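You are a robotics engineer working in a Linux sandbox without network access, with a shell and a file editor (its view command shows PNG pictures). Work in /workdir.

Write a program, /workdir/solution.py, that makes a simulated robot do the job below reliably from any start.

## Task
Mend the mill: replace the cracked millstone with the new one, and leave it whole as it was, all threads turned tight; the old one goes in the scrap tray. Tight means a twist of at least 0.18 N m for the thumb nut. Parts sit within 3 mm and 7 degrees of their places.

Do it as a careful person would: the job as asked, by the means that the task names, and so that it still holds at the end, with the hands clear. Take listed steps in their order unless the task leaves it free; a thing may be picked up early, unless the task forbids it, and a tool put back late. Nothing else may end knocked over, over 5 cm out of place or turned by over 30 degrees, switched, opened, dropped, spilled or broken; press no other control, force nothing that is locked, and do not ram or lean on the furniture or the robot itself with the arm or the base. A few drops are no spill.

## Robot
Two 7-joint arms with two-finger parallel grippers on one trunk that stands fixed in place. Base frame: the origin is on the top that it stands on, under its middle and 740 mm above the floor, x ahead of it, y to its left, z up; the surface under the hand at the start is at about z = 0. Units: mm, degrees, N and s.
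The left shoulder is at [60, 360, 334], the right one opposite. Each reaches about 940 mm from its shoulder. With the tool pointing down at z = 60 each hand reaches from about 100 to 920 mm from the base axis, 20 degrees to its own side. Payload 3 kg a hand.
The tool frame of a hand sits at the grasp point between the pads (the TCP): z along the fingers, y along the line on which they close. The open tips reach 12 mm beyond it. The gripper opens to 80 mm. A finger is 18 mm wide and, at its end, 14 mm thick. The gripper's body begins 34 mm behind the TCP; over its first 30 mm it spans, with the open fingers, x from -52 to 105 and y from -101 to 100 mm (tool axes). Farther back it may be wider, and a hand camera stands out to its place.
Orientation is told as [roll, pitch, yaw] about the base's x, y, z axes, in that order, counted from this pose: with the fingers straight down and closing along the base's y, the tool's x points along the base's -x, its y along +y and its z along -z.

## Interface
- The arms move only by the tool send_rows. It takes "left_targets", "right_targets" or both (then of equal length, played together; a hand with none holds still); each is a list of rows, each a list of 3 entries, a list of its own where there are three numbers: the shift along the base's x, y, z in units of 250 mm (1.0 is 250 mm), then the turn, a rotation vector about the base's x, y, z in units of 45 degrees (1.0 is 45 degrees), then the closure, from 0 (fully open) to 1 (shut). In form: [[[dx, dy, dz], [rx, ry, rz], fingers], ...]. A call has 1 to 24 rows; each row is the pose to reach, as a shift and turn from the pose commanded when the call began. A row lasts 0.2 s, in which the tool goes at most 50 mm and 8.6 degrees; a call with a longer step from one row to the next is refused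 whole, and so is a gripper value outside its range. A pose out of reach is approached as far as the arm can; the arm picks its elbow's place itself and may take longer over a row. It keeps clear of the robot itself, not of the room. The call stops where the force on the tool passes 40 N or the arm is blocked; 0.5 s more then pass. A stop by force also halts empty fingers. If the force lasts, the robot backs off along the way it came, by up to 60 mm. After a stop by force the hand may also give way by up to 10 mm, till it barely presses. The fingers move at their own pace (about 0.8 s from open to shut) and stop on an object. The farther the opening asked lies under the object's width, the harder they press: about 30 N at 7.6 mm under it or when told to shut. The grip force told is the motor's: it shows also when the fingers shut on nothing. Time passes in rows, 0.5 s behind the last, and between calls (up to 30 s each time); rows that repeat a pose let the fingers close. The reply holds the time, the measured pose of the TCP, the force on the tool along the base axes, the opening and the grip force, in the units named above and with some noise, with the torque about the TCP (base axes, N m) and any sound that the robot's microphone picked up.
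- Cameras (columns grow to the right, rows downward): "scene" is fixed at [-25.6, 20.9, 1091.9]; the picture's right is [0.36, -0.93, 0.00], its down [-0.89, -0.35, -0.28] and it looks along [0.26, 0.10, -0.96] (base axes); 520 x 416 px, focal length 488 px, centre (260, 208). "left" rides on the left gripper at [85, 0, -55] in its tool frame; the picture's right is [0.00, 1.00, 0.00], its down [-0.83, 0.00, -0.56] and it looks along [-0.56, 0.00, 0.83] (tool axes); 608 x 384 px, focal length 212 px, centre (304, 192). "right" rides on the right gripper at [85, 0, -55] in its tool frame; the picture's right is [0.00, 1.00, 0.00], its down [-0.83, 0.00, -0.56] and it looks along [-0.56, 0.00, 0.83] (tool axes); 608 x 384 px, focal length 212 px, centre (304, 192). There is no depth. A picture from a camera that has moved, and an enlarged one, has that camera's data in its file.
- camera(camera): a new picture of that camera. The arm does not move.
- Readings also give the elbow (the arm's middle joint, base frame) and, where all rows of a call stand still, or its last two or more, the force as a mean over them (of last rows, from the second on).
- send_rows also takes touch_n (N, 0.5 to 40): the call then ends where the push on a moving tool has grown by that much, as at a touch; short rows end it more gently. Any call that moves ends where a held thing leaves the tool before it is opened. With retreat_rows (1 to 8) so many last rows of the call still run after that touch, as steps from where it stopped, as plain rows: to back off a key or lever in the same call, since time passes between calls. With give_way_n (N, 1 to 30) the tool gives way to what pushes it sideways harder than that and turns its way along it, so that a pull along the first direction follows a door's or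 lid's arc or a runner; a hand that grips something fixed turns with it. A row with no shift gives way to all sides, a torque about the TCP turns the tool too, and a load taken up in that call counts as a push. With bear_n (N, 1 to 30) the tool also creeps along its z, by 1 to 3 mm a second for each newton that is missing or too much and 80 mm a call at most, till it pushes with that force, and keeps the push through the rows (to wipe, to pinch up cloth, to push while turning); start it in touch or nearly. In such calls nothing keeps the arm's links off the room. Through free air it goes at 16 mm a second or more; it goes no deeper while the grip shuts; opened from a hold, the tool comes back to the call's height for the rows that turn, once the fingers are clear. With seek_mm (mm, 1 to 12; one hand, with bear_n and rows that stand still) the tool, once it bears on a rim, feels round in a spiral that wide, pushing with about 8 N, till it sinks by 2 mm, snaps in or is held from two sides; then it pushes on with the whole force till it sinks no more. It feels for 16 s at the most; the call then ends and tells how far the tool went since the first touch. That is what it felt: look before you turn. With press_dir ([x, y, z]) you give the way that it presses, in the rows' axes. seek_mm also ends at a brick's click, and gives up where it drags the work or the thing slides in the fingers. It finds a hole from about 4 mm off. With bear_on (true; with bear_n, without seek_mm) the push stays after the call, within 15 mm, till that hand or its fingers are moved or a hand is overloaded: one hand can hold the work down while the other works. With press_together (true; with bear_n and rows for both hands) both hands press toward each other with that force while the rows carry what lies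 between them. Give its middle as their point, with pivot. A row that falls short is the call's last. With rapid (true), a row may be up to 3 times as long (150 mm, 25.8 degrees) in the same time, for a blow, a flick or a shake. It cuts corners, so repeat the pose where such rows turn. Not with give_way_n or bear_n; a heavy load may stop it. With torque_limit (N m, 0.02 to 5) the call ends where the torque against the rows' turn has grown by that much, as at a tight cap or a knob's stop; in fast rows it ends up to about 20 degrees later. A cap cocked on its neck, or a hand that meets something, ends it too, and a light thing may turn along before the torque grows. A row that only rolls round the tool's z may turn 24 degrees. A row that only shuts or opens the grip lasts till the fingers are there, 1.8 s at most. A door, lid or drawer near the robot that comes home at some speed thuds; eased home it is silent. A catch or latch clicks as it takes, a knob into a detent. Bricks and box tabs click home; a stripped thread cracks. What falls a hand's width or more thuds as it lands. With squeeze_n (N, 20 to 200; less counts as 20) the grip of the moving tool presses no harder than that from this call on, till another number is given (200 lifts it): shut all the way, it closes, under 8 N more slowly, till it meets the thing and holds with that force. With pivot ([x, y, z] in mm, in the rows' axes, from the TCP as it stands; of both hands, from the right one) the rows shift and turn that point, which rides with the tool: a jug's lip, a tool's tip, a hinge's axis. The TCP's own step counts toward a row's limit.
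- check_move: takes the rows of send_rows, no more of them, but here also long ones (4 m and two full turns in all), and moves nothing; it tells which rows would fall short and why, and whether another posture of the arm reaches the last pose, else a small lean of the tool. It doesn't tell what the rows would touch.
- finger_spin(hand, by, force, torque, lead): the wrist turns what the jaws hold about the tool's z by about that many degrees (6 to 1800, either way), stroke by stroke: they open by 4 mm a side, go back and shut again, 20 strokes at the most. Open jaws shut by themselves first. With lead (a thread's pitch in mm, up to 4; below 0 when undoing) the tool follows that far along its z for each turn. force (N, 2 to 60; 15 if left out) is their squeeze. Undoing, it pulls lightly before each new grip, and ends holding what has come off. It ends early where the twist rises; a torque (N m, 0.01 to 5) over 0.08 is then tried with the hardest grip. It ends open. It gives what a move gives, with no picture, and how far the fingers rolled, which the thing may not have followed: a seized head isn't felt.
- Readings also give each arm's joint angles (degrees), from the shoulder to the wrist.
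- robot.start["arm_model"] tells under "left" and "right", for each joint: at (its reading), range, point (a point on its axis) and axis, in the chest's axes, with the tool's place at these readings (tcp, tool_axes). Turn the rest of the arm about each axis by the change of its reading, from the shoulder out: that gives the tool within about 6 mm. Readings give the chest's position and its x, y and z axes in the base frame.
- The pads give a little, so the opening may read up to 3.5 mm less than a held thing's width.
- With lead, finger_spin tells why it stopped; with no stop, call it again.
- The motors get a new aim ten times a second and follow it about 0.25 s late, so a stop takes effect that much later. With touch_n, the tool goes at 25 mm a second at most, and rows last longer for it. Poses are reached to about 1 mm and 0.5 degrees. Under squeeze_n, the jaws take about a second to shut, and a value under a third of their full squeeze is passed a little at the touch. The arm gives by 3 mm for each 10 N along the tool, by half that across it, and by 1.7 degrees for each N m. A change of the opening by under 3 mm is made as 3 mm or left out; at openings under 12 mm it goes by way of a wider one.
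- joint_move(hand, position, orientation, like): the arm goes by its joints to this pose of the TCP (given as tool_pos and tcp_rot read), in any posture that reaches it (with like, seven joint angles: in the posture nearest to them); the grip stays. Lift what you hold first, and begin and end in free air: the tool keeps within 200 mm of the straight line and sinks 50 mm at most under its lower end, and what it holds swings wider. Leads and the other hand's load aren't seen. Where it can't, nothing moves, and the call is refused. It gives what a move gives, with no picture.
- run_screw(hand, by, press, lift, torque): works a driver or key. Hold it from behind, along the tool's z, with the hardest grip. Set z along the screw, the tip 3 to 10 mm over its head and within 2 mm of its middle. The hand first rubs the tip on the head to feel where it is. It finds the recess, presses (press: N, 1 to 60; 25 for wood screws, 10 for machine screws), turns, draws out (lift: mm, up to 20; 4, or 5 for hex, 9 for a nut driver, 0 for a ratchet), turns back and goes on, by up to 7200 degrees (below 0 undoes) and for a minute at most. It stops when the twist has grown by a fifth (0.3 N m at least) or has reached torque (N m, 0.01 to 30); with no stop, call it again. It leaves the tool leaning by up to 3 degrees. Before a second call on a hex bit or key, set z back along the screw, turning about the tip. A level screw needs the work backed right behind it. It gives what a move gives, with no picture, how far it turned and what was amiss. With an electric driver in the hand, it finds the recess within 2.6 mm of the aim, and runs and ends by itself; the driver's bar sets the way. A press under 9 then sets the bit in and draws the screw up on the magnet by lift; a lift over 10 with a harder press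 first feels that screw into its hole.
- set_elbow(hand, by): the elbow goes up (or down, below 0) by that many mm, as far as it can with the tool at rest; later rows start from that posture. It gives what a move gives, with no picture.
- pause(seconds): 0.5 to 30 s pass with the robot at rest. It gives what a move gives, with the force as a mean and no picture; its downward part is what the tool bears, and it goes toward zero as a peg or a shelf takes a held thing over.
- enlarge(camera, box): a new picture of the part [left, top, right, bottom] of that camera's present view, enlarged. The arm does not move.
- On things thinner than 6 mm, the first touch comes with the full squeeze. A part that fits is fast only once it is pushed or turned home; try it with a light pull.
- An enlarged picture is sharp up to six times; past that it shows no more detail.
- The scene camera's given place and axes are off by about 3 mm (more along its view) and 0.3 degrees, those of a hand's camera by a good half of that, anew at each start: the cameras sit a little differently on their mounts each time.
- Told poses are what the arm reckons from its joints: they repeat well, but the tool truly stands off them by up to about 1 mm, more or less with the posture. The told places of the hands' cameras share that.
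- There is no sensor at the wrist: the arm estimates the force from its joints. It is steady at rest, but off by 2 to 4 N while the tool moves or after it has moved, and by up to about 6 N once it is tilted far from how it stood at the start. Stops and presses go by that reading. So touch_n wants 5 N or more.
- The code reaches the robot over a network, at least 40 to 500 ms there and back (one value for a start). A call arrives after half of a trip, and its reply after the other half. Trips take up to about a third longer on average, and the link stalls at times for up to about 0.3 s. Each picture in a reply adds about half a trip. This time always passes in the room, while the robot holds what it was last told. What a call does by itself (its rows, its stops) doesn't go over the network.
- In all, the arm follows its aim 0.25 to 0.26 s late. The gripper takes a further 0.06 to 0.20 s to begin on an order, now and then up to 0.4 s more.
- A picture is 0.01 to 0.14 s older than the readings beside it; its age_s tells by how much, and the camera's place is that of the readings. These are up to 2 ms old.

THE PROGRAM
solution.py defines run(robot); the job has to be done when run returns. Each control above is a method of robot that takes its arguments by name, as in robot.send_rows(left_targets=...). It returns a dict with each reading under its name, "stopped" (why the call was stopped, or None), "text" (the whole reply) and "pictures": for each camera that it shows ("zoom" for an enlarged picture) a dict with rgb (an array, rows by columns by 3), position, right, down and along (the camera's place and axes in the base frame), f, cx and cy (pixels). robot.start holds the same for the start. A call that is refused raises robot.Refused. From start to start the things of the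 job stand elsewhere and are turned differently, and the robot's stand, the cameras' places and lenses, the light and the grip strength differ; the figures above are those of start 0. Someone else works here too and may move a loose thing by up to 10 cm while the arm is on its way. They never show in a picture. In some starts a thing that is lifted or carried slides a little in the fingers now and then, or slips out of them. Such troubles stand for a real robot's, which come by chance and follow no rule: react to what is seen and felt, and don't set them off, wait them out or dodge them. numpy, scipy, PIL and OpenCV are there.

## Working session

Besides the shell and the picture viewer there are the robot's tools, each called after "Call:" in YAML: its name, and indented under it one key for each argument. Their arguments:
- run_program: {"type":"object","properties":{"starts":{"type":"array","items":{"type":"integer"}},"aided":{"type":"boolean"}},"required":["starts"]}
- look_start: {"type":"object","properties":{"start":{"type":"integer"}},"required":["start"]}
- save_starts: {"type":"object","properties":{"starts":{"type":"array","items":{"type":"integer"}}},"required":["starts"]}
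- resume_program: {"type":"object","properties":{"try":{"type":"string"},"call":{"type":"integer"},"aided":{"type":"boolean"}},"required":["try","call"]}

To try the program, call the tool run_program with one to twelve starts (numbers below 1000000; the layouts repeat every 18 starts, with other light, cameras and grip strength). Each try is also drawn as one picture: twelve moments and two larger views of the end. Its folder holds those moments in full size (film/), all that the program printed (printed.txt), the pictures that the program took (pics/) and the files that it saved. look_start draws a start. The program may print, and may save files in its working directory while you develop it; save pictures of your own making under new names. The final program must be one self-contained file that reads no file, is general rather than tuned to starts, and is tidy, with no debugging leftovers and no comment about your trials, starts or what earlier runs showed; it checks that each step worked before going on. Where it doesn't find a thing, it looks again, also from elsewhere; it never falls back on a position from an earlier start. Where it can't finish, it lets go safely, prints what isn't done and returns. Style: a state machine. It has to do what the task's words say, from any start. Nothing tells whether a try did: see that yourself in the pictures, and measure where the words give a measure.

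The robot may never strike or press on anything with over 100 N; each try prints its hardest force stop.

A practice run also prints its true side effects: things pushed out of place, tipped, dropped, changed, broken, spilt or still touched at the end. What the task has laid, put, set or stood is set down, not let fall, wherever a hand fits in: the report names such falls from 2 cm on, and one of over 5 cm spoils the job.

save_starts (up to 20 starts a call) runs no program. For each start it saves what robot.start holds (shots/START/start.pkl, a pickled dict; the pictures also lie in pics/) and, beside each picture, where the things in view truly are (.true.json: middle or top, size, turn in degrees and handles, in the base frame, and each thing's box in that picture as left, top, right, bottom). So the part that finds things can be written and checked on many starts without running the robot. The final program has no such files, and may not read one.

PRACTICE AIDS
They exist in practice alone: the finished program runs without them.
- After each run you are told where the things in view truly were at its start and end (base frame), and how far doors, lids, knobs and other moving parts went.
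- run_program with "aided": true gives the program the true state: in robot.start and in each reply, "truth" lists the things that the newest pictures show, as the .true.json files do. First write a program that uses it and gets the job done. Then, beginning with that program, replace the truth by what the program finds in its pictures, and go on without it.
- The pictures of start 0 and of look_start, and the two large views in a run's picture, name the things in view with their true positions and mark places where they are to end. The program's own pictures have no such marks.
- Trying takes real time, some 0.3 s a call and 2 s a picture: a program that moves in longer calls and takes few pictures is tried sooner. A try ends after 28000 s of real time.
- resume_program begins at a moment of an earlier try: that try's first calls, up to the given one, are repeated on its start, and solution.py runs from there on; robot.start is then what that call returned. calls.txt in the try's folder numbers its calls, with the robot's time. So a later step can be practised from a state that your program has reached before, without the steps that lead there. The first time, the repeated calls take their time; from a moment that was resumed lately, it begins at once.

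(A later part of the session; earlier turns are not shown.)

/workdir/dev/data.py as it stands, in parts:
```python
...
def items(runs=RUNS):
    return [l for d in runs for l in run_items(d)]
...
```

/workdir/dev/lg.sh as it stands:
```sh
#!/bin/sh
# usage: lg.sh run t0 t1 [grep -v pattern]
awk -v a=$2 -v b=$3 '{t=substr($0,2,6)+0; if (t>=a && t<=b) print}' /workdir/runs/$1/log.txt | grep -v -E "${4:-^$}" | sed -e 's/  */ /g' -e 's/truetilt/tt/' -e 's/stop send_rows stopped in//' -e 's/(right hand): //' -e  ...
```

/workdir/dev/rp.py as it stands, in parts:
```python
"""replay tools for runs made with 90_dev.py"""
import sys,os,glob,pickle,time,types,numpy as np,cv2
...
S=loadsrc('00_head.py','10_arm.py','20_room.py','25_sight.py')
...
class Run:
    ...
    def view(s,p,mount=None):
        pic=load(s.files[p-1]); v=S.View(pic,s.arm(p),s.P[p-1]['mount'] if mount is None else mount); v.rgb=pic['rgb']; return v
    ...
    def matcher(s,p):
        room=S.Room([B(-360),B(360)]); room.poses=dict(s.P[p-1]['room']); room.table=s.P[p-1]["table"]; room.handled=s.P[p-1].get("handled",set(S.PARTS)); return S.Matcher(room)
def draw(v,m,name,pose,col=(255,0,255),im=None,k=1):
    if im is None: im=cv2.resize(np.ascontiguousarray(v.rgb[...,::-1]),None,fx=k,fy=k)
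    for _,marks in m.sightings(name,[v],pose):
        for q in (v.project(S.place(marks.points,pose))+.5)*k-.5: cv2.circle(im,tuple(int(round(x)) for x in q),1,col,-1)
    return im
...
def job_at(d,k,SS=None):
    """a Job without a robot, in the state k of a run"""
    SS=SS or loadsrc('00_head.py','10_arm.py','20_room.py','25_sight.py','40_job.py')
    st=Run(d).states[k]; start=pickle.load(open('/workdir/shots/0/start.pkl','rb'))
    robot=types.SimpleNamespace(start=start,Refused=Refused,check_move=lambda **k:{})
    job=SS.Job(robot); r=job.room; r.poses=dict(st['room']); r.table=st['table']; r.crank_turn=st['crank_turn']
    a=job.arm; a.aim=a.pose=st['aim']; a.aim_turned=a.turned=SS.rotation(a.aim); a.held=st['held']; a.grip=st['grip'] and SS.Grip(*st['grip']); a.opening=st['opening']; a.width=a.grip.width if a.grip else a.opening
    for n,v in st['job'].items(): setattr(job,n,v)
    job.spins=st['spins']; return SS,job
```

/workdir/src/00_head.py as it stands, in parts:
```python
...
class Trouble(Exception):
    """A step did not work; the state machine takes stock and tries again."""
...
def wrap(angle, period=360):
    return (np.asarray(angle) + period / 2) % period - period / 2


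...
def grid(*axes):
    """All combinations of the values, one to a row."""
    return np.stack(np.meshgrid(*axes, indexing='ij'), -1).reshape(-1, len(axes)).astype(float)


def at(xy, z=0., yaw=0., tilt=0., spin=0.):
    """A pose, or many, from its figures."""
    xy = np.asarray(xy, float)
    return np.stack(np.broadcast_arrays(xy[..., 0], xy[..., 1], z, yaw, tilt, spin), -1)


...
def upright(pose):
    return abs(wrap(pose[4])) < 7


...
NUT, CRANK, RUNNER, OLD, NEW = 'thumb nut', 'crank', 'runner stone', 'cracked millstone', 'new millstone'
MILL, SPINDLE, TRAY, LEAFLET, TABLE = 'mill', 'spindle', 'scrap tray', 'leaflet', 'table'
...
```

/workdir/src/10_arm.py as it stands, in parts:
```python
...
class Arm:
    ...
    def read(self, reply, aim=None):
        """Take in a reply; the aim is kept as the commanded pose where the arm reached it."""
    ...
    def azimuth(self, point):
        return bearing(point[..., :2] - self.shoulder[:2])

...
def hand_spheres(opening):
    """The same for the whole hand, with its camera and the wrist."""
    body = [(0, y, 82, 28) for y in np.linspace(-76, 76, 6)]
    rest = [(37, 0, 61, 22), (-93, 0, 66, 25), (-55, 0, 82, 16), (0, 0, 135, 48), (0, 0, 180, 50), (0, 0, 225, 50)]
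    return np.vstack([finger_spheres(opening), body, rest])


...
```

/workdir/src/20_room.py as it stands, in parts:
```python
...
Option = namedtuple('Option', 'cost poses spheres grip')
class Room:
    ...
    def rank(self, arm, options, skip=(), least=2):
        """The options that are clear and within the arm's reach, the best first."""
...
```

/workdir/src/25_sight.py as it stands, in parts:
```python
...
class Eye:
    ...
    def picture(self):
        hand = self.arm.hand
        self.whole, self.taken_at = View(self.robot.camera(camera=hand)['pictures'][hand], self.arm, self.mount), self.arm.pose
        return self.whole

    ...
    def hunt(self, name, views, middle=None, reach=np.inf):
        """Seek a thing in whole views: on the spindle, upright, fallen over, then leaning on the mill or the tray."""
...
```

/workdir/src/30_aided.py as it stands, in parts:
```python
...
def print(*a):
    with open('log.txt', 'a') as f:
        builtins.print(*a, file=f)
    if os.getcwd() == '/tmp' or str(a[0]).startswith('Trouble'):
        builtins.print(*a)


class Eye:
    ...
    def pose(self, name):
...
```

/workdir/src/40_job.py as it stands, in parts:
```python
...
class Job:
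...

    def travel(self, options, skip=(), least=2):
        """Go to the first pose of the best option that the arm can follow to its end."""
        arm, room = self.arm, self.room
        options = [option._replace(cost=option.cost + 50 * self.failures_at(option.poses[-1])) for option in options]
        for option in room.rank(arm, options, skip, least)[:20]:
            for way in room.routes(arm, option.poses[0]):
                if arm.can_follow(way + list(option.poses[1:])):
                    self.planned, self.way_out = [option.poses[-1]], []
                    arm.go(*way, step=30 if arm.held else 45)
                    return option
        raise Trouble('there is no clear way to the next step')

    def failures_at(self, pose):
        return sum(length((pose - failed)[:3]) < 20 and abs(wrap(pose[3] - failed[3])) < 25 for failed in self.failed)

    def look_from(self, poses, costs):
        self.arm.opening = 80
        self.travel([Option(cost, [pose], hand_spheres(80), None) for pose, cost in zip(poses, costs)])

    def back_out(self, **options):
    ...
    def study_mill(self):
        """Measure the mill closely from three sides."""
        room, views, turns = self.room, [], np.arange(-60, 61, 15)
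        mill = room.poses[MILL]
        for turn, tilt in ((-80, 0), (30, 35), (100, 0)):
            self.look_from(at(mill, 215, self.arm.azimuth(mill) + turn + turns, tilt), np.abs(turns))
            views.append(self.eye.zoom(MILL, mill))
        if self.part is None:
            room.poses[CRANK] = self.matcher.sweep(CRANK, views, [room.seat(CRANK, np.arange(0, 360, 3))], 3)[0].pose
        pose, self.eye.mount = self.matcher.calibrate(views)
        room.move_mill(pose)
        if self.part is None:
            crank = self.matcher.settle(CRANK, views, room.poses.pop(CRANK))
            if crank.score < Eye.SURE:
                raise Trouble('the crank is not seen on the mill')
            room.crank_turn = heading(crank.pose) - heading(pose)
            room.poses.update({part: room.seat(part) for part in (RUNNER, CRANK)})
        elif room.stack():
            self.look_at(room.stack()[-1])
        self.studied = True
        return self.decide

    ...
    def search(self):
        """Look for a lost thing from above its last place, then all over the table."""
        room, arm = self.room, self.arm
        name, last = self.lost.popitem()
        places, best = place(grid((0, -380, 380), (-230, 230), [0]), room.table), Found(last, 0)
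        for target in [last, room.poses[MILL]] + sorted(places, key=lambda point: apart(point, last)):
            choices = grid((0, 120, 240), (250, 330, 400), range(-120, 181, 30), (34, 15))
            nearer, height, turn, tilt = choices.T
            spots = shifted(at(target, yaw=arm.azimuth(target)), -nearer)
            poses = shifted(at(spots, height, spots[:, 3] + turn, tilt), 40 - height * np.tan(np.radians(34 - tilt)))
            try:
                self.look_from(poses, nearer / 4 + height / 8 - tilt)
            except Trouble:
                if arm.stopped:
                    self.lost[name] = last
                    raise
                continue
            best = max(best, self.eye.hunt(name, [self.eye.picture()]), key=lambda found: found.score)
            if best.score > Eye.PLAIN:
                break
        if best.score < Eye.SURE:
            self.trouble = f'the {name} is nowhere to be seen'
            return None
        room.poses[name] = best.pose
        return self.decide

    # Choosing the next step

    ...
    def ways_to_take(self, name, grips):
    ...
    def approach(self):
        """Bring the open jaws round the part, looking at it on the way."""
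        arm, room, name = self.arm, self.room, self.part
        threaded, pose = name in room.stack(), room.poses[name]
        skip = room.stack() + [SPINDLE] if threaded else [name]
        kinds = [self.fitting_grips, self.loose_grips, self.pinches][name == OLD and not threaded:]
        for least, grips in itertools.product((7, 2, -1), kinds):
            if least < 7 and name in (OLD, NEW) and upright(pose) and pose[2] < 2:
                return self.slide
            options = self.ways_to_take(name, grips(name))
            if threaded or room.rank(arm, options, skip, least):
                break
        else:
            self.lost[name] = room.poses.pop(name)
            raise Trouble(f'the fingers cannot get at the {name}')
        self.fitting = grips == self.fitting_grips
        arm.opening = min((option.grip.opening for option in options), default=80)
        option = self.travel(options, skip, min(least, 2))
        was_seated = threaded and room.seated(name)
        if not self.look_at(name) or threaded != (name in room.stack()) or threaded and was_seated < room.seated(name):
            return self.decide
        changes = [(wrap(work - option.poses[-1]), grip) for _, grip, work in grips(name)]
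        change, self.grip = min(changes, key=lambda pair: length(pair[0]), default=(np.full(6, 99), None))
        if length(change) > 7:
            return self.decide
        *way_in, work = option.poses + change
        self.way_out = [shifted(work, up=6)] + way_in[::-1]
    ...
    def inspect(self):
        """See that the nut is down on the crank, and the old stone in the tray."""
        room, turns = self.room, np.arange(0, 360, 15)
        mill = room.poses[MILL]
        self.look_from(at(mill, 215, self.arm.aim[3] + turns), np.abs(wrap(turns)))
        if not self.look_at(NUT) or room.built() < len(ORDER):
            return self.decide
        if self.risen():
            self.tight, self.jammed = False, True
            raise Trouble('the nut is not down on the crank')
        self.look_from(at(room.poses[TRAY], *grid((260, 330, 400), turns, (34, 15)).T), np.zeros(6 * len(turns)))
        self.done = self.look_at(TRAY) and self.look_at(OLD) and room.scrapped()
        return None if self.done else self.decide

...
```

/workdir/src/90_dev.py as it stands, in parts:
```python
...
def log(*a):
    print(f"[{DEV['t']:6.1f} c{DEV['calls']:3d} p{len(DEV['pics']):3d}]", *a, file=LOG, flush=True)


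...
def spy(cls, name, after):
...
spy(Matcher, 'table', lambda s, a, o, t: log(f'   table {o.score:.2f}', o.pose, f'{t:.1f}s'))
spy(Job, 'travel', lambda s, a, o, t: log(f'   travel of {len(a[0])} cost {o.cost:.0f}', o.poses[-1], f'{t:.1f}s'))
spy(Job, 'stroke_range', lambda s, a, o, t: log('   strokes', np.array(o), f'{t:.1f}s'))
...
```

```bash
cd /workdir && python - <<'E'
def sub(f,a,b):
    s=open('src/'+f).read(); assert s.count(a)==1,(f,a,s.count(a)); open('src/'+f,'w').write(s.replace(a,b))
J='40_job.py'
sub(J,'''    def travel(self, options, skip=(), least=2):
        """Go to the first pose of the best option that the arm can follow to its end."""
''','''    def try_travel(self, options, skip=(), least=2):
        """Go to the first pose of the best option that the arm can follow to its end; None if there is none."""
''')
sub(J,'''                    return option
        raise Trouble('there is no clear way to the next step')
''','''                    return option
        return None

    def travel(self, options, skip=()):
        option = self.try_travel(options, skip)
        if option is None:
            raise Trouble('there is no clear way to the next step')
        return option
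''')
sub(J,'''        kinds = [self.fitting_grips, self.loose_grips, self.pinches][name == OLD and not threaded:]
        for least, grips in itertools.product((7, 2, -1), kinds):
            if least < 7 and name in (OLD, NEW) and upright(pose) and pose[2] < 2:
                return self.slide
            options = self.ways_to_take(name, grips(name))
            if threaded or room.rank(arm, options, skip, least):
                break
        else:
            self.lost[name] = room.poses.pop(name)
            raise Trouble(f'the fingers cannot get at the {name}')
        self.fitting = grips == self.fitting_grips
        arm.opening = min((option.grip.opening for option in options), default=80)
        option = self.travel(options, skip, min(least, 2))
''','''        kinds = [self.fitting_grips] * (threaded or name != OLD) + [self.loose_grips, self.pinches] * (not threaded)
        ways = functools.cache(lambda grips: self.ways_to_take(name, grips(name)))
        for least, grips in itertools.product((7, 2, -1), kinds):
            if least < 7 and name in (OLD, NEW) and upright(pose) and pose[2] < 2:
                return self.slide
            arm.opening = min((way.grip.opening for way in ways(grips)), default=80)
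            option = self.try_travel(ways(grips), skip, least)
            if option:
                break
        else:
            self.lost[name] = room.poses.pop(name)
            raise Trouble(f'the fingers cannot get at the {name}')
        self.fitting = grips == self.fitting_grips
''')
sub(J,'''    def look_from(self, poses, costs):
        self.arm.opening = 80
        self.travel([Option(cost, [pose], hand_spheres(80), None) for pose, cost in zip(poses, costs)])
''','''    def viewpoints(self, poses, costs):
        self.arm.opening = 80
        return [Option(cost, [pose], hand_spheres(80), None) for pose, cost in zip(poses, costs)]
''')
sub(J,'''            self.look_from(at(mill, 215, self.arm.azimuth(mill) + turn + turns, tilt), np.abs(turns))''','''            self.travel(self.viewpoints(at(mill, 215, self.arm.azimuth(mill) + turn + turns, tilt), np.abs(turns)))''')
sub(J,'''        self.look_from(at(mill, 215, self.arm.aim[3] + turns), np.abs(wrap(turns)))''','''        self.travel(self.viewpoints(at(mill, 215, self.arm.aim[3] + turns), np.abs(wrap(turns))))''')
sub(J,'''        self.look_from(at(room.poses[TRAY], *grid((260, 330, 400), turns, (34, 15)).T), np.zeros(6 * len(turns)))''','''        self.travel(self.viewpoints(at(room.poses[TRAY], *grid((260, 330, 400), turns, (34, 15)).T), itertools.repeat(0)))''')
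sub(J,'''        name, last = self.lost.popitem()
''','''        name, last = next(iter(self.lost.items()))
''')
sub(J,'''            try:
                self.look_from(poses, nearer / 4 + height / 8 - tilt)
            except Trouble:
                if arm.stopped:
                    self.lost[name] = last
                    raise
                continue
            best = max(best, self.eye.hunt(name, [self.eye.picture()]), key=lambda found: found.score)
''','''            if self.try_travel(self.viewpoints(poses, nearer / 4 + height / 8 - tilt)):
                best = max(best, self.eye.hunt(name, [self.eye.picture()]), key=lambda found: found.score)
''')
sub(J,'''        room.poses[name] = best.pose
        return self.decide
''','''        room.poses[name] = best.pose
        del self.lost[name]
        return self.decide
''')
sub('90_dev.py',"spy(Job, 'travel', lambda s, a, o, t: log(f'   travel of {len(a[0])} cost {o.cost:.0f}', o.poses[-1], f'{t:.1f}s'))","spy(Job, 'try_travel', lambda s, a, o, t: log(f'   travel of {len(a[0])}', a[2:], o and f'cost {o.cost:.0f} {o.poses[-1]} {type(o.grip).__name__}', f'{t:.1f}s'))")
E
./build.sh 00_head.py 10_arm.py 20_room.py 25_sight.py 40_job.py 90_dev.py 95_drop.py
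```

```text
(no output)
```

Call:
run_program:
  starts: [44,59,60,61,62,63,64,65,66,67,68,69]
  aided: true

```text
start 44: the program ran to its end; ended at 231 s after 136 calls; force stops 0; side effects: none; picture: runs/025_start44/film.png
truly, at the start (base frame, mm): new millstone middle [158.0, 193.0, 8.0], turned 56.0 degrees; runner stone middle [260.0, 200.0, 107.0], turned -90.0 degrees; mill crank middle [260.0, 161.0, 142.0], turned -90.0 degrees; thumb nut middle [260.0, 200.0, 145.0], turned -90.0 degrees; cracked millstone middle [260.0, 200.0, 72.0], turned -90.0 degrees; scrap tray top [353.0, -88.0, 4.0], turned -77.0 degrees; leaflet middle [471.0, 583.0, 133.0], turned -95.0 degrees; scrap tray middle [353.0, -88.0, 15.0], turned -77.0 degrees; poppy seed mill middle [248.0, 200.0, 75.0], turned -90.0 degrees
truly, at the end (base frame, mm): new millstone middle [158.0, 193.0, 8.0], turned 56.0 degrees; runner stone middle [260.0, 200.0, 107.0], turned -90.0 degrees; mill crank middle [260.0, 160.0, 140.0], turned -90.0 degrees; thumb nut middle [571.0, 204.0, 15.0], turned -160.0 degrees; cracked millstone middle [260.0, 200.0, 72.0], turned -90.0 degrees; scrap tray top [353.0, -88.0, 4.0], turned -77.0 degrees
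{'new millstone': 'pan', 'crank': 'tumble', 'thumb nut': 'tumble'}
Not done: the new millstone is not on the mill; the runner stone is not on the mill; the crank is not on the mill; the thumb nut is not on the mill; the nut is not tight; the cracked millstone is not in the tray.  Last trouble: the thumb nut is nowhere to be seen.
done False t=231 pics 51 []

start 59: the program ran to its end; ended at 654 s after 380 calls; force stops 0; side effects: none; picture: runs/025_start59/film.png
truly, at the start (base frame, mm): new millstone middle [291.0, 219.0, 8.0], turned -80.0 degrees; runner stone middle [360.0, 0.0, 107.0], turned -90.0 degrees; mill crank middle [360.0, -39.0, 142.0], turned -90.0 degrees; thumb nut middle [360.0, 0.0, 145.0], turned -90.0 degrees; cracked millstone middle [360.0, 0.0, 72.0], turned -90.0 degrees; scrap tray top [375.0, -234.0, 4.0], turned -72.0 degrees; leaflet middle [570.0, 282.0, 133.0], turned -93.0 degrees; scrap tray middle [375.0, -234.0, 15.0], turned -72.0 degrees
truly, at the end (base frame, mm): new millstone middle [360.0, 0.0, 72.0], turned -89.0 degrees; runner stone middle [360.0, 0.0, 106.0], turned 180.0 degrees; mill crank middle [359.0, -39.0, 142.0], turned -92.0 degrees; thumb nut middle [360.0, 0.0, 145.0], turned -77.0 degrees; cracked millstone middle [373.0, -232.0, 12.0], turned -165.0 degrees; scrap tray top [375.0, -234.0, 4.0], turned -72.0 degrees; scrap tray middle [375.0, -234.0, 15.0], turned -72.0 degrees; poppy seed mill middle [348.0, 0.0, 75.0], turned -90.0 degrees
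{'new millstone': 'pan', 'cracked millstone': 'tumble', 'runner stone': 'tumble'}
done True t=652 pics 94 []

start 60: the program ran to its end; ended at 557 s after 311 calls; force stops 0; side effects: none; picture: runs/025_start60/film.png
truly, at the start (base frame, mm): new millstone middle [285.0, 279.0, 8.0], turned -176.0 degrees; runner stone middle [210.0, 200.0, 107.0], turned -90.0 degrees; mill crank middle [210.0, 161.0, 142.0], turned -90.0 degrees; thumb nut middle [210.0, 200.0, 145.0], turned -90.0 degrees; cracked millstone middle [210.0, 200.0, 72.0], turned -90.0 degrees; scrap tray top [272.0, -111.0, 4.0], turned -104.0 degrees; leaflet middle [498.0, 404.0, 133.0], turned -92.0 degrees
truly, at the end (base frame, mm): new millstone middle [210.0, 200.0, 72.0], turned -91.0 degrees; runner stone middle [210.0, 200.0, 106.0], turned -90.0 degrees; mill crank middle [211.0, 161.0, 142.0], turned -90.0 degrees; thumb nut middle [210.0, 200.0, 145.0], turned 167.0 degrees; cracked millstone middle [274.0, -112.0, 12.0], turned -78.0 degrees; scrap tray top [271.0, -115.0, 4.0], turned -102.0 degrees; scrap tray middle [271.0, -115.0, 15.0], turned -102.0 degrees
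{'new millstone': 'tumble', 'thumb nut': 'tumble', 'cracked millstone': 'pan'}
done True t=555 pics 75 []

start 61: the program ran to its end; ended at 2210 s after 1226 calls; force stops 0; side effects: none; picture: runs/025_start61/film.png
truly, at the start (base frame, mm): new millstone middle [381.0, 185.0, 8.0], turned -22.0 degrees; runner stone middle [310.0, 50.0, 107.0], turned -90.0 degrees; mill crank middle [310.0, 11.0, 142.0], turned -90.0 degrees; thumb nut middle [310.0, 50.0, 145.0], turned -90.0 degrees; cracked millstone middle [310.0, 50.0, 72.0], turned -90.0 degrees; scrap tray top [268.0, -128.0, 4.0], turned -116.0 degrees; leaflet middle [574.0, 289.0, 133.0], turned -93.0 degrees; scrap tray middle [268.0, -128.0, 15.0], turned -116.0 degrees
truly, at the end (base frame, mm): new millstone middle [310.0, 50.0, 72.0], turned 0.0 degrees; runner stone middle [310.0, 50.0, 107.0], turned -180.0 degrees; mill crank middle [310.0, 10.0, 140.0], turned -90.0 degrees; thumb nut middle [733.0, -16.0, 14.0], turned 157.0 degrees; cracked millstone middle [271.0, -131.0, 12.0], turned 46.0 degrees; scrap tray top [268.0, -128.0, 4.0], turned -116.0 degrees
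{'thumb nut': 'tumble', 'runner stone': 'tumble', 'cracked millstone': 'pan'}
Not done: the thumb nut is not on the mill; the nut is not tight.  Last trouble: the thumb nut is nowhere to be seen.
done False t=2210 pics 782 ['476:approach:the fingers cannot get at the thumb nut', '540:approach:the fingers cannot get at the thumb nut', '769:approach:the fingers cannot get at the thumb nut', '1006:approach:the fingers cannot get at the thumb nut', '1359:approach:the fingers cannot get at the thumb nut', '1570:approach:the fingers cannot get at the thumb nut']

start 62: the program ran to its end; ended at 465 s after 304 calls; force stops 0; side effects: none; picture: runs/025_start62/film.png
truly, at the start (base frame, mm): new millstone middle [158.0, 193.0, 8.0], turned 56.0 degrees; runner stone middle [260.0, 200.0, 107.0], turned -90.0 degrees; mill crank middle [260.0, 161.0, 142.0], turned -90.0 degrees; thumb nut middle [260.0, 200.0, 145.0], turned -90.0 degrees; cracked millstone middle [260.0, 200.0, 72.0], turned -90.0 degrees; scrap tray top [353.0, -88.0, 4.0], turned -77.0 degrees; leaflet middle [471.0, 583.0, 133.0], turned -95.0 degrees; scrap tray middle [353.0, -88.0, 15.0], turned -77.0 degrees
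truly, at the end (base frame, mm): new millstone middle [158.0, 193.0, 8.0], turned 56.0 degrees; runner stone middle [260.0, 200.0, 107.0], turned -90.0 degrees; mill crank middle [260.0, 160.0, 140.0], turned -90.0 degrees; thumb nut middle [304.0, 194.0, 61.0], turned -76.0 degrees; cracked millstone middle [260.0, 200.0, 72.0], turned -90.0 degrees; scrap tray top [353.0, -88.0, 4.0], turned -77.0 degrees; poppy seed mill middle [248.0, 200.0, 75.0], turned -90.0 degrees; scrap tray middle [353.0, -88.0, 15.0], turned -77.0 degrees; leaflet middle [471.0, 583.0, 133.0], turned -95.0 degrees
{'thumb nut': 'pan', 'runner stone': 'tumble', 'cracked millstone': 'tumble'}
Not done: the new millstone is not on the mill; the runner stone is not on the mill; the crank is not on the mill; the thumb nut is not on the mill; the nut is not tight; the cracked millstone is not in the tray.  Last trouble: the fingers cannot get at the thumb nut.
done False t=465 pics 103 ['146:approach:the fingers cannot get at the thumb nut', '171:approach:the fingers cannot get at the thumb nut', '184:approach:the fingers cannot get at the thumb nut', '207:approach:the fingers cannot get at the thumb nut', '230:approach:the fingers cannot get at the thumb nut', '252:approach:the fingers cannot get at the thumb nut']

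start 63: the program ran to its end; ended at 460 s after 303 calls; force stops 0; side effects: none; picture: runs/025_start63/film.png
truly, at the start (base frame, mm): new millstone middle [279.0, 247.0, 8.0], turned 121.0 degrees; runner stone middle [360.0, 0.0, 107.0], turned -90.0 degrees; mill crank middle [360.0, -39.0, 142.0], turned -90.0 degrees; thumb nut middle [360.0, 0.0, 145.0], turned -90.0 degrees; cracked millstone middle [360.0, 0.0, 72.0], turned -90.0 degrees; leaflet middle [547.0, 363.0, 133.0], turned -108.0 degrees; scrap tray middle [359.0, -335.0, 15.0], turned -118.0 degrees
truly, at the end (base frame, mm): new millstone middle [360.0, 0.0, 72.0], turned 89.0 degrees; runner stone middle [360.0, 0.0, 106.0], turned -90.0 degrees; mill crank middle [360.0, -39.0, 142.0], turned -91.0 degrees; thumb nut middle [360.0, 0.0, 145.0], turned -105.0 degrees; cracked millstone middle [361.0, -335.0, 12.0], turned -57.0 degrees; scrap tray top [359.0, -335.0, 4.0], turned -118.0 degrees; scrap tray middle [359.0, -335.0, 15.0], turned -118.0 degrees; poppy seed mill middle [348.0, 0.0, 75.0], turned -90.0 degrees
{'runner stone': 'pan', 'cracked millstone': 'tumble', 'crank': 'tumble'}
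done True t=460 pics 73 []

start 64: the program ran to its end; ended at 1621 s after 1319 calls; force stops 1, the hardest at 40 N; side effects: pressed on partition with the arm or base; picture: runs/025_start64/film.png
truly, at the start (base frame, mm): new millstone middle [453.0, 109.0, 8.0], turned 54.0 degrees; runner stone middle [325.0, 99.0, 107.0], turned -135.0 degrees; mill crank middle [298.0, 71.0, 142.0], turned -135.0 degrees; thumb nut middle [325.0, 99.0, 145.0], turned -135.0 degrees; cracked millstone middle [325.0, 99.0, 72.0], turned -135.0 degrees; scrap tray top [164.0, -135.0, 4.0], turned -173.0 degrees; poppy seed mill middle [317.0, 108.0, 75.0], turned -135.0 degrees; leaflet middle [726.0, 86.0, 133.0], turned -139.0 degrees
truly, at the end (base frame, mm): new millstone middle [325.0, 99.0, 72.0], turned 44.0 degrees; runner stone middle [326.0, 99.0, 107.0], turned 45.0 degrees; mill crank middle [298.0, 71.0, 140.0], turned -135.0 degrees; thumb nut middle [403.0, -17.0, 15.0], turned -34.0 degrees; cracked millstone middle [160.0, -124.0, 12.0], turned 155.0 degrees; scrap tray top [158.0, -137.0, 4.0], turned -174.0 degrees; poppy seed mill middle [317.0, 108.0, 75.0], turned -135.0 degrees; scrap tray middle [158.0, -137.0, 15.0], turned -174.0 degrees
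{'cracked millstone': 'pan', 'thumb nut': 'tumble', 'crank': 'tumble'}
Not done: the thumb nut is not on the mill; the nut is not tight.  Last trouble: the right hand did not get through: stopped in row 4 (right hand): the arm was blocked; the commanded pose is now the measured one.
done False t=1621 pics 835 ['337:lift:the runner stone slipped out of the fingers', '450:lift:the crank slipped out of the fingers', '528:approach:the fingers cannot get at the crank', '610:lift:the crank slipped out of the fingers', '680:set_aside:the thumb nut slipped out of the fingers', '1012:lift:the jaws did not shut on the thumb nut']

start 65: the program ran to its end; ended at 275 s after 177 calls; force stops 0; side effects: none; picture: runs/025_start65/film.png
truly, at the start (base frame, mm): new millstone middle [184.0, 103.0, 8.0], turned -18.0 degrees; runner stone middle [219.0, -7.0, 107.0], turned -135.0 degrees; mill crank middle [192.0, -35.0, 142.0], turned -135.0 degrees; thumb nut middle [219.0, -7.0, 145.0], turned -135.0 degrees; cracked millstone middle [219.0, -7.0, 72.0], turned -135.0 degrees; leaflet middle [605.0, 151.0, 133.0], turned -136.0 degrees; scrap tray middle [118.0, -210.0, 15.0], turned -108.0 degrees
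truly, at the end (base frame, mm): new millstone middle [189.0, 93.0, 8.0], turned -20.0 degrees; runner stone middle [37.0, 227.0, 27.0], turned -81.0 degrees; mill crank middle [244.0, 166.0, 13.0], turned -163.0 degrees; thumb nut middle [402.0, -89.0, 11.0], turned 119.0 degrees; cracked millstone middle [453.0, -179.0, 8.0], turned -113.0 degrees; scrap tray top [118.0, -210.0, 4.0], turned -108.0 degrees; poppy seed mill middle [211.0, 1.0, 75.0], turned -135.0 degrees; scrap tray middle [118.0, -210.0, 15.0], turned -108.0 degrees; leaflet middle [605.0, 151.0, 133.0], turned -136.0 degrees
{'crank': 'tumble', 'runner stone': 'tumble', 'cracked millstone': 'tumble'}
Not done: the new millstone is not on the mill; the runner stone is not on the mill; the crank is not on the mill; the thumb nut is not on the mill; the nut is not tight; the cracked millstone is not in the tray.  Last trouble: there is no clear way to the next step.
done False t=275 pics 43 ['243:scrap:there is no clear way to the next step', '245:scrap:there is no clear way to the next step', '246:scrap:there is no clear way to the next step', '248:scrap:there is no clear way to the next step', '250:scrap:there is no clear way to the next step', '251:scrap:there is no clear way to the next step']

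start 66: the program ran to its end; ended at 652 s after 377 calls; force stops 0; side effects: none; picture: runs/025_start66/film.png
truly, at the start (base frame, mm): new millstone middle [206.0, 210.0, 8.0], turned -46.0 degrees; runner stone middle [310.0, 50.0, 107.0], turned -90.0 degrees; mill crank middle [310.0, 11.0, 142.0], turned -90.0 degrees; thumb nut middle [310.0, 50.0, 145.0], turned -90.0 degrees; cracked millstone middle [310.0, 50.0, 72.0], turned -90.0 degrees; scrap tray top [361.0, -248.0, 4.0], turned -99.0 degrees; leaflet middle [560.0, 278.0, 133.0], turned -102.0 degrees
truly, at the end (base frame, mm): new millstone middle [310.0, 50.0, 72.0], turned -91.0 degrees; runner stone middle [310.0, 50.0, 106.0], turned 180.0 degrees; mill crank middle [310.0, 12.0, 142.0], turned -91.0 degrees; thumb nut middle [310.0, 50.0, 145.0], turned -106.0 degrees; cracked millstone middle [360.0, -251.0, 12.0], turned 98.0 degrees; scrap tray top [358.0, -252.0, 4.0], turned -100.0 degrees; scrap tray middle [358.0, -252.0, 15.0], turned -100.0 degrees; poppy seed mill middle [298.0, 50.0, 75.0], turned -90.0 degrees
{'cracked millstone': 'tumble', 'runner stone': 'tumble', 'new millstone': 'pan'}
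done True t=651 pics 105 ['336:lift:the new millstone slipped out of the fingers', '451:lift:the crank slipped out of the fingers']

start 67: the program ran to its end; ended at 78 s after 52 calls; force stops 0; side effects: none; picture: runs/025_start67/film.png
truly, at the start (base frame, mm): new millstone middle [279.0, 191.0, 8.0], turned -56.0 degrees; runner stone middle [255.0, 28.0, 107.0], turned -135.0 degrees; mill crank middle [227.0, 1.0, 142.0], turned -135.0 degrees; thumb nut middle [255.0, 28.0, 145.0], turned -135.0 degrees; cracked millstone middle [255.0, 28.0, 72.0], turned -135.0 degrees; scrap tray top [101.0, -99.0, 4.0], turned -107.0 degrees; leaflet middle [596.0, 25.0, 133.0], turned -149.0 degrees
truly, at the end (base frame, mm): new millstone middle [279.0, 191.0, 8.0], turned -56.0 degrees; runner stone middle [255.0, 28.0, 107.0], turned -135.0 degrees; mill crank middle [227.0, 1.0, 142.0], turned -135.0 degrees; thumb nut middle [255.0, 28.0, 145.0], turned -135.0 degrees; cracked millstone middle [255.0, 28.0, 72.0], turned -135.0 degrees; scrap tray top [101.0, -99.0, 4.0], turned -107.0 degrees; poppy seed mill middle [246.0, 37.0, 75.0], turned -135.0 degrees
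{'cracked millstone': 'tumble', 'runner stone': 'pan', 'thumb nut': 'tumble'}
Not done: the new millstone is not on the mill; the runner stone is not on the mill; the crank is not on the mill; the thumb nut is not on the mill; the nut is not tight; the cracked millstone is not in the tray.  Last trouble: there is no clear way to the next step.
done False t=78 pics 9 ['32:study_mill:there is no clear way to the next step', '45:study_mill:there is no clear way to the next step', '47:study_mill:there is no clear way to the next step', '49:study_mill:there is no clear way to the next step', '51:study_mill:there is no clear way to the next step', '53:study_mill:there is no clear way to the next step']

start 68: the program ran to its end; ended at 2506 s after 1433 calls; force stops 0; side effects: none; picture: runs/025_start68/film.png
truly, at the start (base frame, mm): new millstone middle [303.0, 411.0, 8.0], turned -108.0 degrees; runner stone middle [260.0, 150.0, 107.0], turned -90.0 degrees; mill crank middle [260.0, 111.0, 142.0], turned -90.0 degrees; thumb nut middle [260.0, 150.0, 145.0], turned -90.0 degrees; cracked millstone middle [260.0, 150.0, 72.0], turned -90.0 degrees; scrap tray top [258.0, -25.0, 4.0], turned -109.0 degrees; leaflet middle [501.0, 503.0, 133.0], turned -90.0 degrees
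truly, at the end (base frame, mm): new millstone middle [260.0, 150.0, 72.0], turned -90.0 degrees; runner stone middle [260.0, 151.0, 107.0], turned 180.0 degrees; mill crank middle [458.0, 88.0, 9.0], turned 10.0 degrees; thumb nut middle [415.0, -22.0, 11.0], turned -44.0 degrees; cracked millstone middle [254.0, -21.0, 12.0], turned -161.0 degrees; scrap tray top [249.0, -23.0, 4.0], turned -107.0 degrees; leaflet middle [501.0, 503.0, 133.0], turned -90.0 degrees
{'crank': 'tumble', 'runner stone': 'tumble', 'cracked millstone': 'tumble'}
Not done: the crank is not on the mill; the thumb nut is not on the mill; the nut is not tight.  Last trouble: the fingers cannot get at the crank.
done False t=2506 pics 985 ['500:approach:the fingers cannot get at the crank', '577:approach:the fingers cannot get at the crank', '775:lift:the jaws did not shut on the crank', '884:approach:the fingers cannot get at the crank', '1155:approach:the fingers cannot get at the crank', '1174:approach:the fingers cannot get at the crank']

start 69: the program ran to its end; ended at 1511 s after 1022 calls; force stops 0; side effects: none; picture: runs/025_start69/film.png
truly, at the start (base frame, mm): new millstone middle [218.0, 188.0, 8.0], turned -91.0 degrees; runner stone middle [310.0, 150.0, 107.0], turned -90.0 degrees; mill crank middle [310.0, 111.0, 142.0], turned -90.0 degrees; thumb nut middle [310.0, 150.0, 145.0], turned -90.0 degrees; cracked millstone middle [310.0, 150.0, 72.0], turned -90.0 degrees; scrap tray top [194.0, -96.0, 4.0], turned -127.0 degrees; leaflet middle [440.0, 484.0, 133.0], turned -105.0 degrees; poppy seed mill middle [298.0, 150.0, 75.0], turned -90.0 degrees
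truly, at the end (base frame, mm): new millstone middle [310.0, 150.0, 72.0], turned -90.0 degrees; runner stone middle [310.0, 150.0, 107.0], turned 180.0 degrees; mill crank middle [310.0, 110.0, 140.0], turned -90.0 degrees; thumb nut middle [735.0, 157.0, 13.0], turned 2.0 degrees; cracked millstone middle [196.0, -95.0, 12.0], turned -83.0 degrees; scrap tray top [194.0, -96.0, 4.0], turned -127.0 degrees; poppy seed mill middle [298.0, 150.0, 75.0], turned -90.0 degrees; leaflet middle [440.0, 484.0, 133.0], turned -105.0 degrees
{'new millstone': 'tumble', 'thumb nut': 'tumble', 'cracked millstone': 'tumble'}
Not done: the thumb nut is not on the mill; the nut is not tight.  Last trouble: the right hand did not get through: it fell short.
done False t=1511 pics 582 ['216:lift:the runner stone slipped out of the fingers', '358:lift:the new millstone slipped out of the fingers', '426:set_aside:the runner stone slipped out of the fingers', '524:approach:the fingers cannot get at the thumb nut', '576:approach:the fingers cannot get at the thumb nut', '685:approach:the fingers cannot get at the thumb nut']
```

```bash
cd /workdir; sh dev/lg.sh 025_start67 0 46; cat > /tmp/a.py <<'E'
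import sys; sys.path.insert(0,'/workdir/dev')
from rp import *
r=Run('025_start67')
ims=[cv2.imread(r.files[i]) for i in range(3)]
m=r.matcher(7)
ims[1]=draw(r.view(2),m,S.TABLE,m.room.table); ims[2]=draw(r.view(3),m,S.TABLE,m.room.table)
cv2.imwrite('/workdir/m.png',np.hstack(ims))
E
python /tmp/a.py
```

```text
[ 0.0 c 0 p 0] PLAN {np.str_('cracked'): np.str_('tumble'), np.str_('runner'): np.str_('pan'), np.str_('nut'): np.str_('tumble')}
[ 0.0 c 0 p 0] CLEAR_LEFT_ARM None 
[ 9.9 c 5 p 1] SURVEY None 
[ 14.6 c 9 p 3] sweep mill [0.37, 0.27, 0.24, 0.13, 0.11, 0.09, 0.08, 0.07] [255.5 28.4 0 0] ERR [ 1 -0.1 0 ] yaw 135.0 tt 0
[ 14.6 c 9 p 3] table 0.26 [ 32.7 279.9 0 33]
[ 14.6 c 9 p 3] sweep leaflet [0.12, 0.08, 0.08, 0.05, 0.05, 0.01, 0.0, 0.0] [155.1 -91.6 0 248.6] ERR [-440.9 -116.6 0 ] yaw 37.6 tt 0
[ 26.4 c 12 p 4] sweep leaflet [0.18, 0.09, 0.09, 0.08, 0.08, 0.05, 0.0, 0.0] [-27.4 -46.1 0 343.6] ERR [-623.4 -71.1 0 ] yaw 132.6 tt 0
[ 32.4 c 14 p 5] sweep leaflet [0.08, 0.07, 0.07, 0.05, 0.02, 0.01, 0.0, 0.0] [-37.7 416.4 0 315.6] ERR [-633.7 391.4 0 ] yaw 104.6 tt 0
[ 32.4 c 14 p 5] sweep scrap tray [0.54, 0.3, 0.25, 0.25, 0.0] [101.6 -99.3 0 73] ERR [ 0.6 -0.3 0 ] yaw -0.0 tt 0
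[ 32.4 c 15 p 6] check scrap tray 0.00 [101.6 -99.3 0 73] ERR [ 0.6 -0.3 0 ] yaw -0.0 tt 0
[ 32.4 c 16 p 7] check scrap tray 0.00 [ 82.6 -108 0 -17.9] ERR [-18.4 -9 0 ] yaw 89.1 tt 0
[ 32.4 c 17 p 8] check scrap tray 0.00 [ 106.5 -115.6 0 164.3] ERR [ 5.5 -16.6 0 ] yaw -88.7 tt 0
[ 32.4 c 17 p 8] hunt scrap tray 0.00 None
[ 32.4 c 17 p 8] sweep new [] [] []
[ 32.4 c 17 p 8] sweep new [0.53, 0.14, 0.13, 0.0, 0.0] [278.4 191.5 0 0 0 34.4] ERR [-0.6 0.5 0 ] yaw 0.4 tt 0
[ 32.4 c 18 p 9] check new 0.53 [278.1 191.9 0 0 0 33.9] ERR [-0.9 0.9 0 ] yaw -0.1 tt 0
[ 32.4 c 18 p 9] hunt new 0.53 [278.1 191.9 0 0 0 33.9] ERR [-0.9 0.9 0 ] yaw -0.1 tt 0
[ 32.4 c 18 p 9] STUDY_MILL None 
[ 32.4 c 18 p 9] travel of 9 () None
[ 32.4 c 18 p 9] TROUBLE there is no clear way to the next step
[ 32.4 c 18 p 9] RECOVER None 
[ 44.6 c 20 p 9] STUDY_MILL None 
[ 44.6 c 20 p 9] travel of 9 () None
[ 44.6 c 20 p 9] TROUBLE there is no clear way to the next step
[ 44.6 c 20 p 9] RECOVER None 
```

View /workdir/m.png

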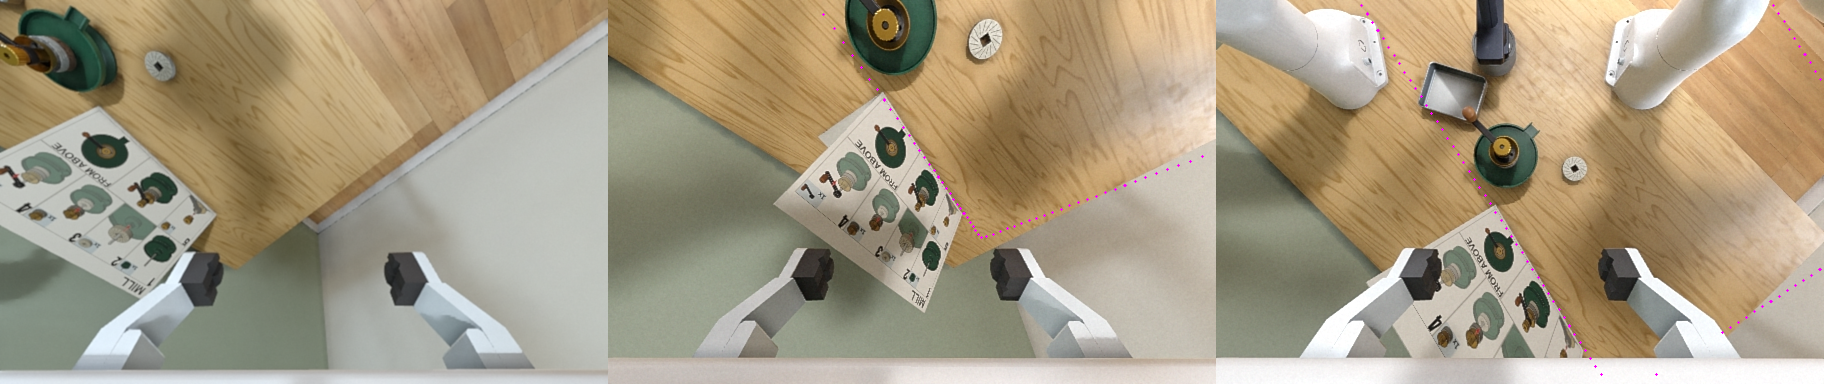

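```bash
cd /workdir && for r in runs/02[0145]_*; do python - $r <<'E'
import sys,re,numpy as np
s=open(sys.argv[1]+'/log.txt').read()
t=re.search(r'table (\S+) \[(.*?)\]',s); m=re.search(r'sweep mill \[(.*?)\] \[(.*?)\]',s)
t2=np.array(t[2].split(),float); m2=np.array(m[2].split(),float)
print(sys.argv[1][-2:].strip('t'),int(re.search(r'\d+$',sys.argv[1])[0])%18,t[1],(t2-m2)[:2].round(),round(t2[3]),'m',m[1][:10],end=' | ')
E
done
```

```text
0 0 0.41 [-6.  3.] 90 m 0.4, 0.14, | 1 1 0.44 [-4. -1.] 90 m 0.33, 0.14 | 27 9 0.37 [-7. -2.] 90 m 0.39, 0.11 | 31 13 0.36 [-5.  5.] 45 m 0.38, 0.14 | 38 2 0.40 [-4.  0.] 90 m 0.34, 0.12 | 40 4 0.36 [-8. -4.] 90 m 0.41, 0.11 | 41 5 0.35 [-5. -0.] 90 m 0.39, 0.12 | 43 7 0.41 [-5. -3.] 90 m 0.37, 0.12 | 44 8 0.51 [-6.  4.] 90 m 0.35, 0.12 | 47 11 0.41 [-3.  4.] 45 m 0.43, 0.13 | 48 12 0.42 [-5. -1.] 90 m 0.4, 0.13, | 51 15 0.55 [-6. -1.] 90 m 0.37, 0.11 | 52 16 0.45 [-3.  1.] 90 m 0.37, 0.15 | 53 17 0.39 [-2. -2.] 90 m 0.42, 0.15 | 27 9 0.37 [-7. -2.] 90 m 0.39, 0.12 | 38 2 0.39 [-4.  1.] 90 m 0.33, 0.18 | 41 5 0.36 [-5. -0.] 90 m 0.39, 0.17 | 44 8 0.50 [-7.  3.] 90 m 0.35, 0.27 | 47 11 0.41 [-3.  4.] 45 m 0.44, 0.13 | 48 12 0.42 [-6. -1.] 90 m 0.4, 0.2,  | 51 15 0.54 [-6. -1.] 90 m 0.36, 0.23 | 54 0 0.38 [-4. -1.] 90 m 0.4, 0.14, | 55 1 0.44 [-6.  2.] 90 m 0.35, 0.15 | 56 2 0.36 [-2.  5.] 90 m 0.4, 0.14, | 57 3 0.42 [-5.  2.] 45 m 0.37, 0.12 | 58 4 0.27 [-8.  0.] 90 m 0.39, 0.1, | 44 8 0.50 [-6.  4.] 90 m 0.35, 0.14 | 59 5 0.32 [-3.  4.] 90 m 0.41, 0.13 | 60 6 0.36 [-5. -1.] 90 m 0.37, 0.28 | 61 7 0.41 [-6.  2.] 90 m 0.44, 0.15 | 62 8 0.51 [-5.  0.] 90 m 0.35, 0.12 | 63 9 0.34 [-8. -0.] 90 m 0.42, 0.12 | 64 10 0.40 [-6.  2.] 45 m 0.39, 0.37 | 65 11 0.42 [-7.  2.] 45 m 0.45, 0.13 | 66 12 0.35 [-0. -2.] 90 m 0.39, 0.15 | 67 13 0.26 [-223.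  251.] 33 m 0.37, 0.27 | 68 14 0.45 [-8. -0.] 90 m 0.37, 0.13 | 69 15 0.50 [-7. -1.] 90 m 0.42, 0.21 | 
```

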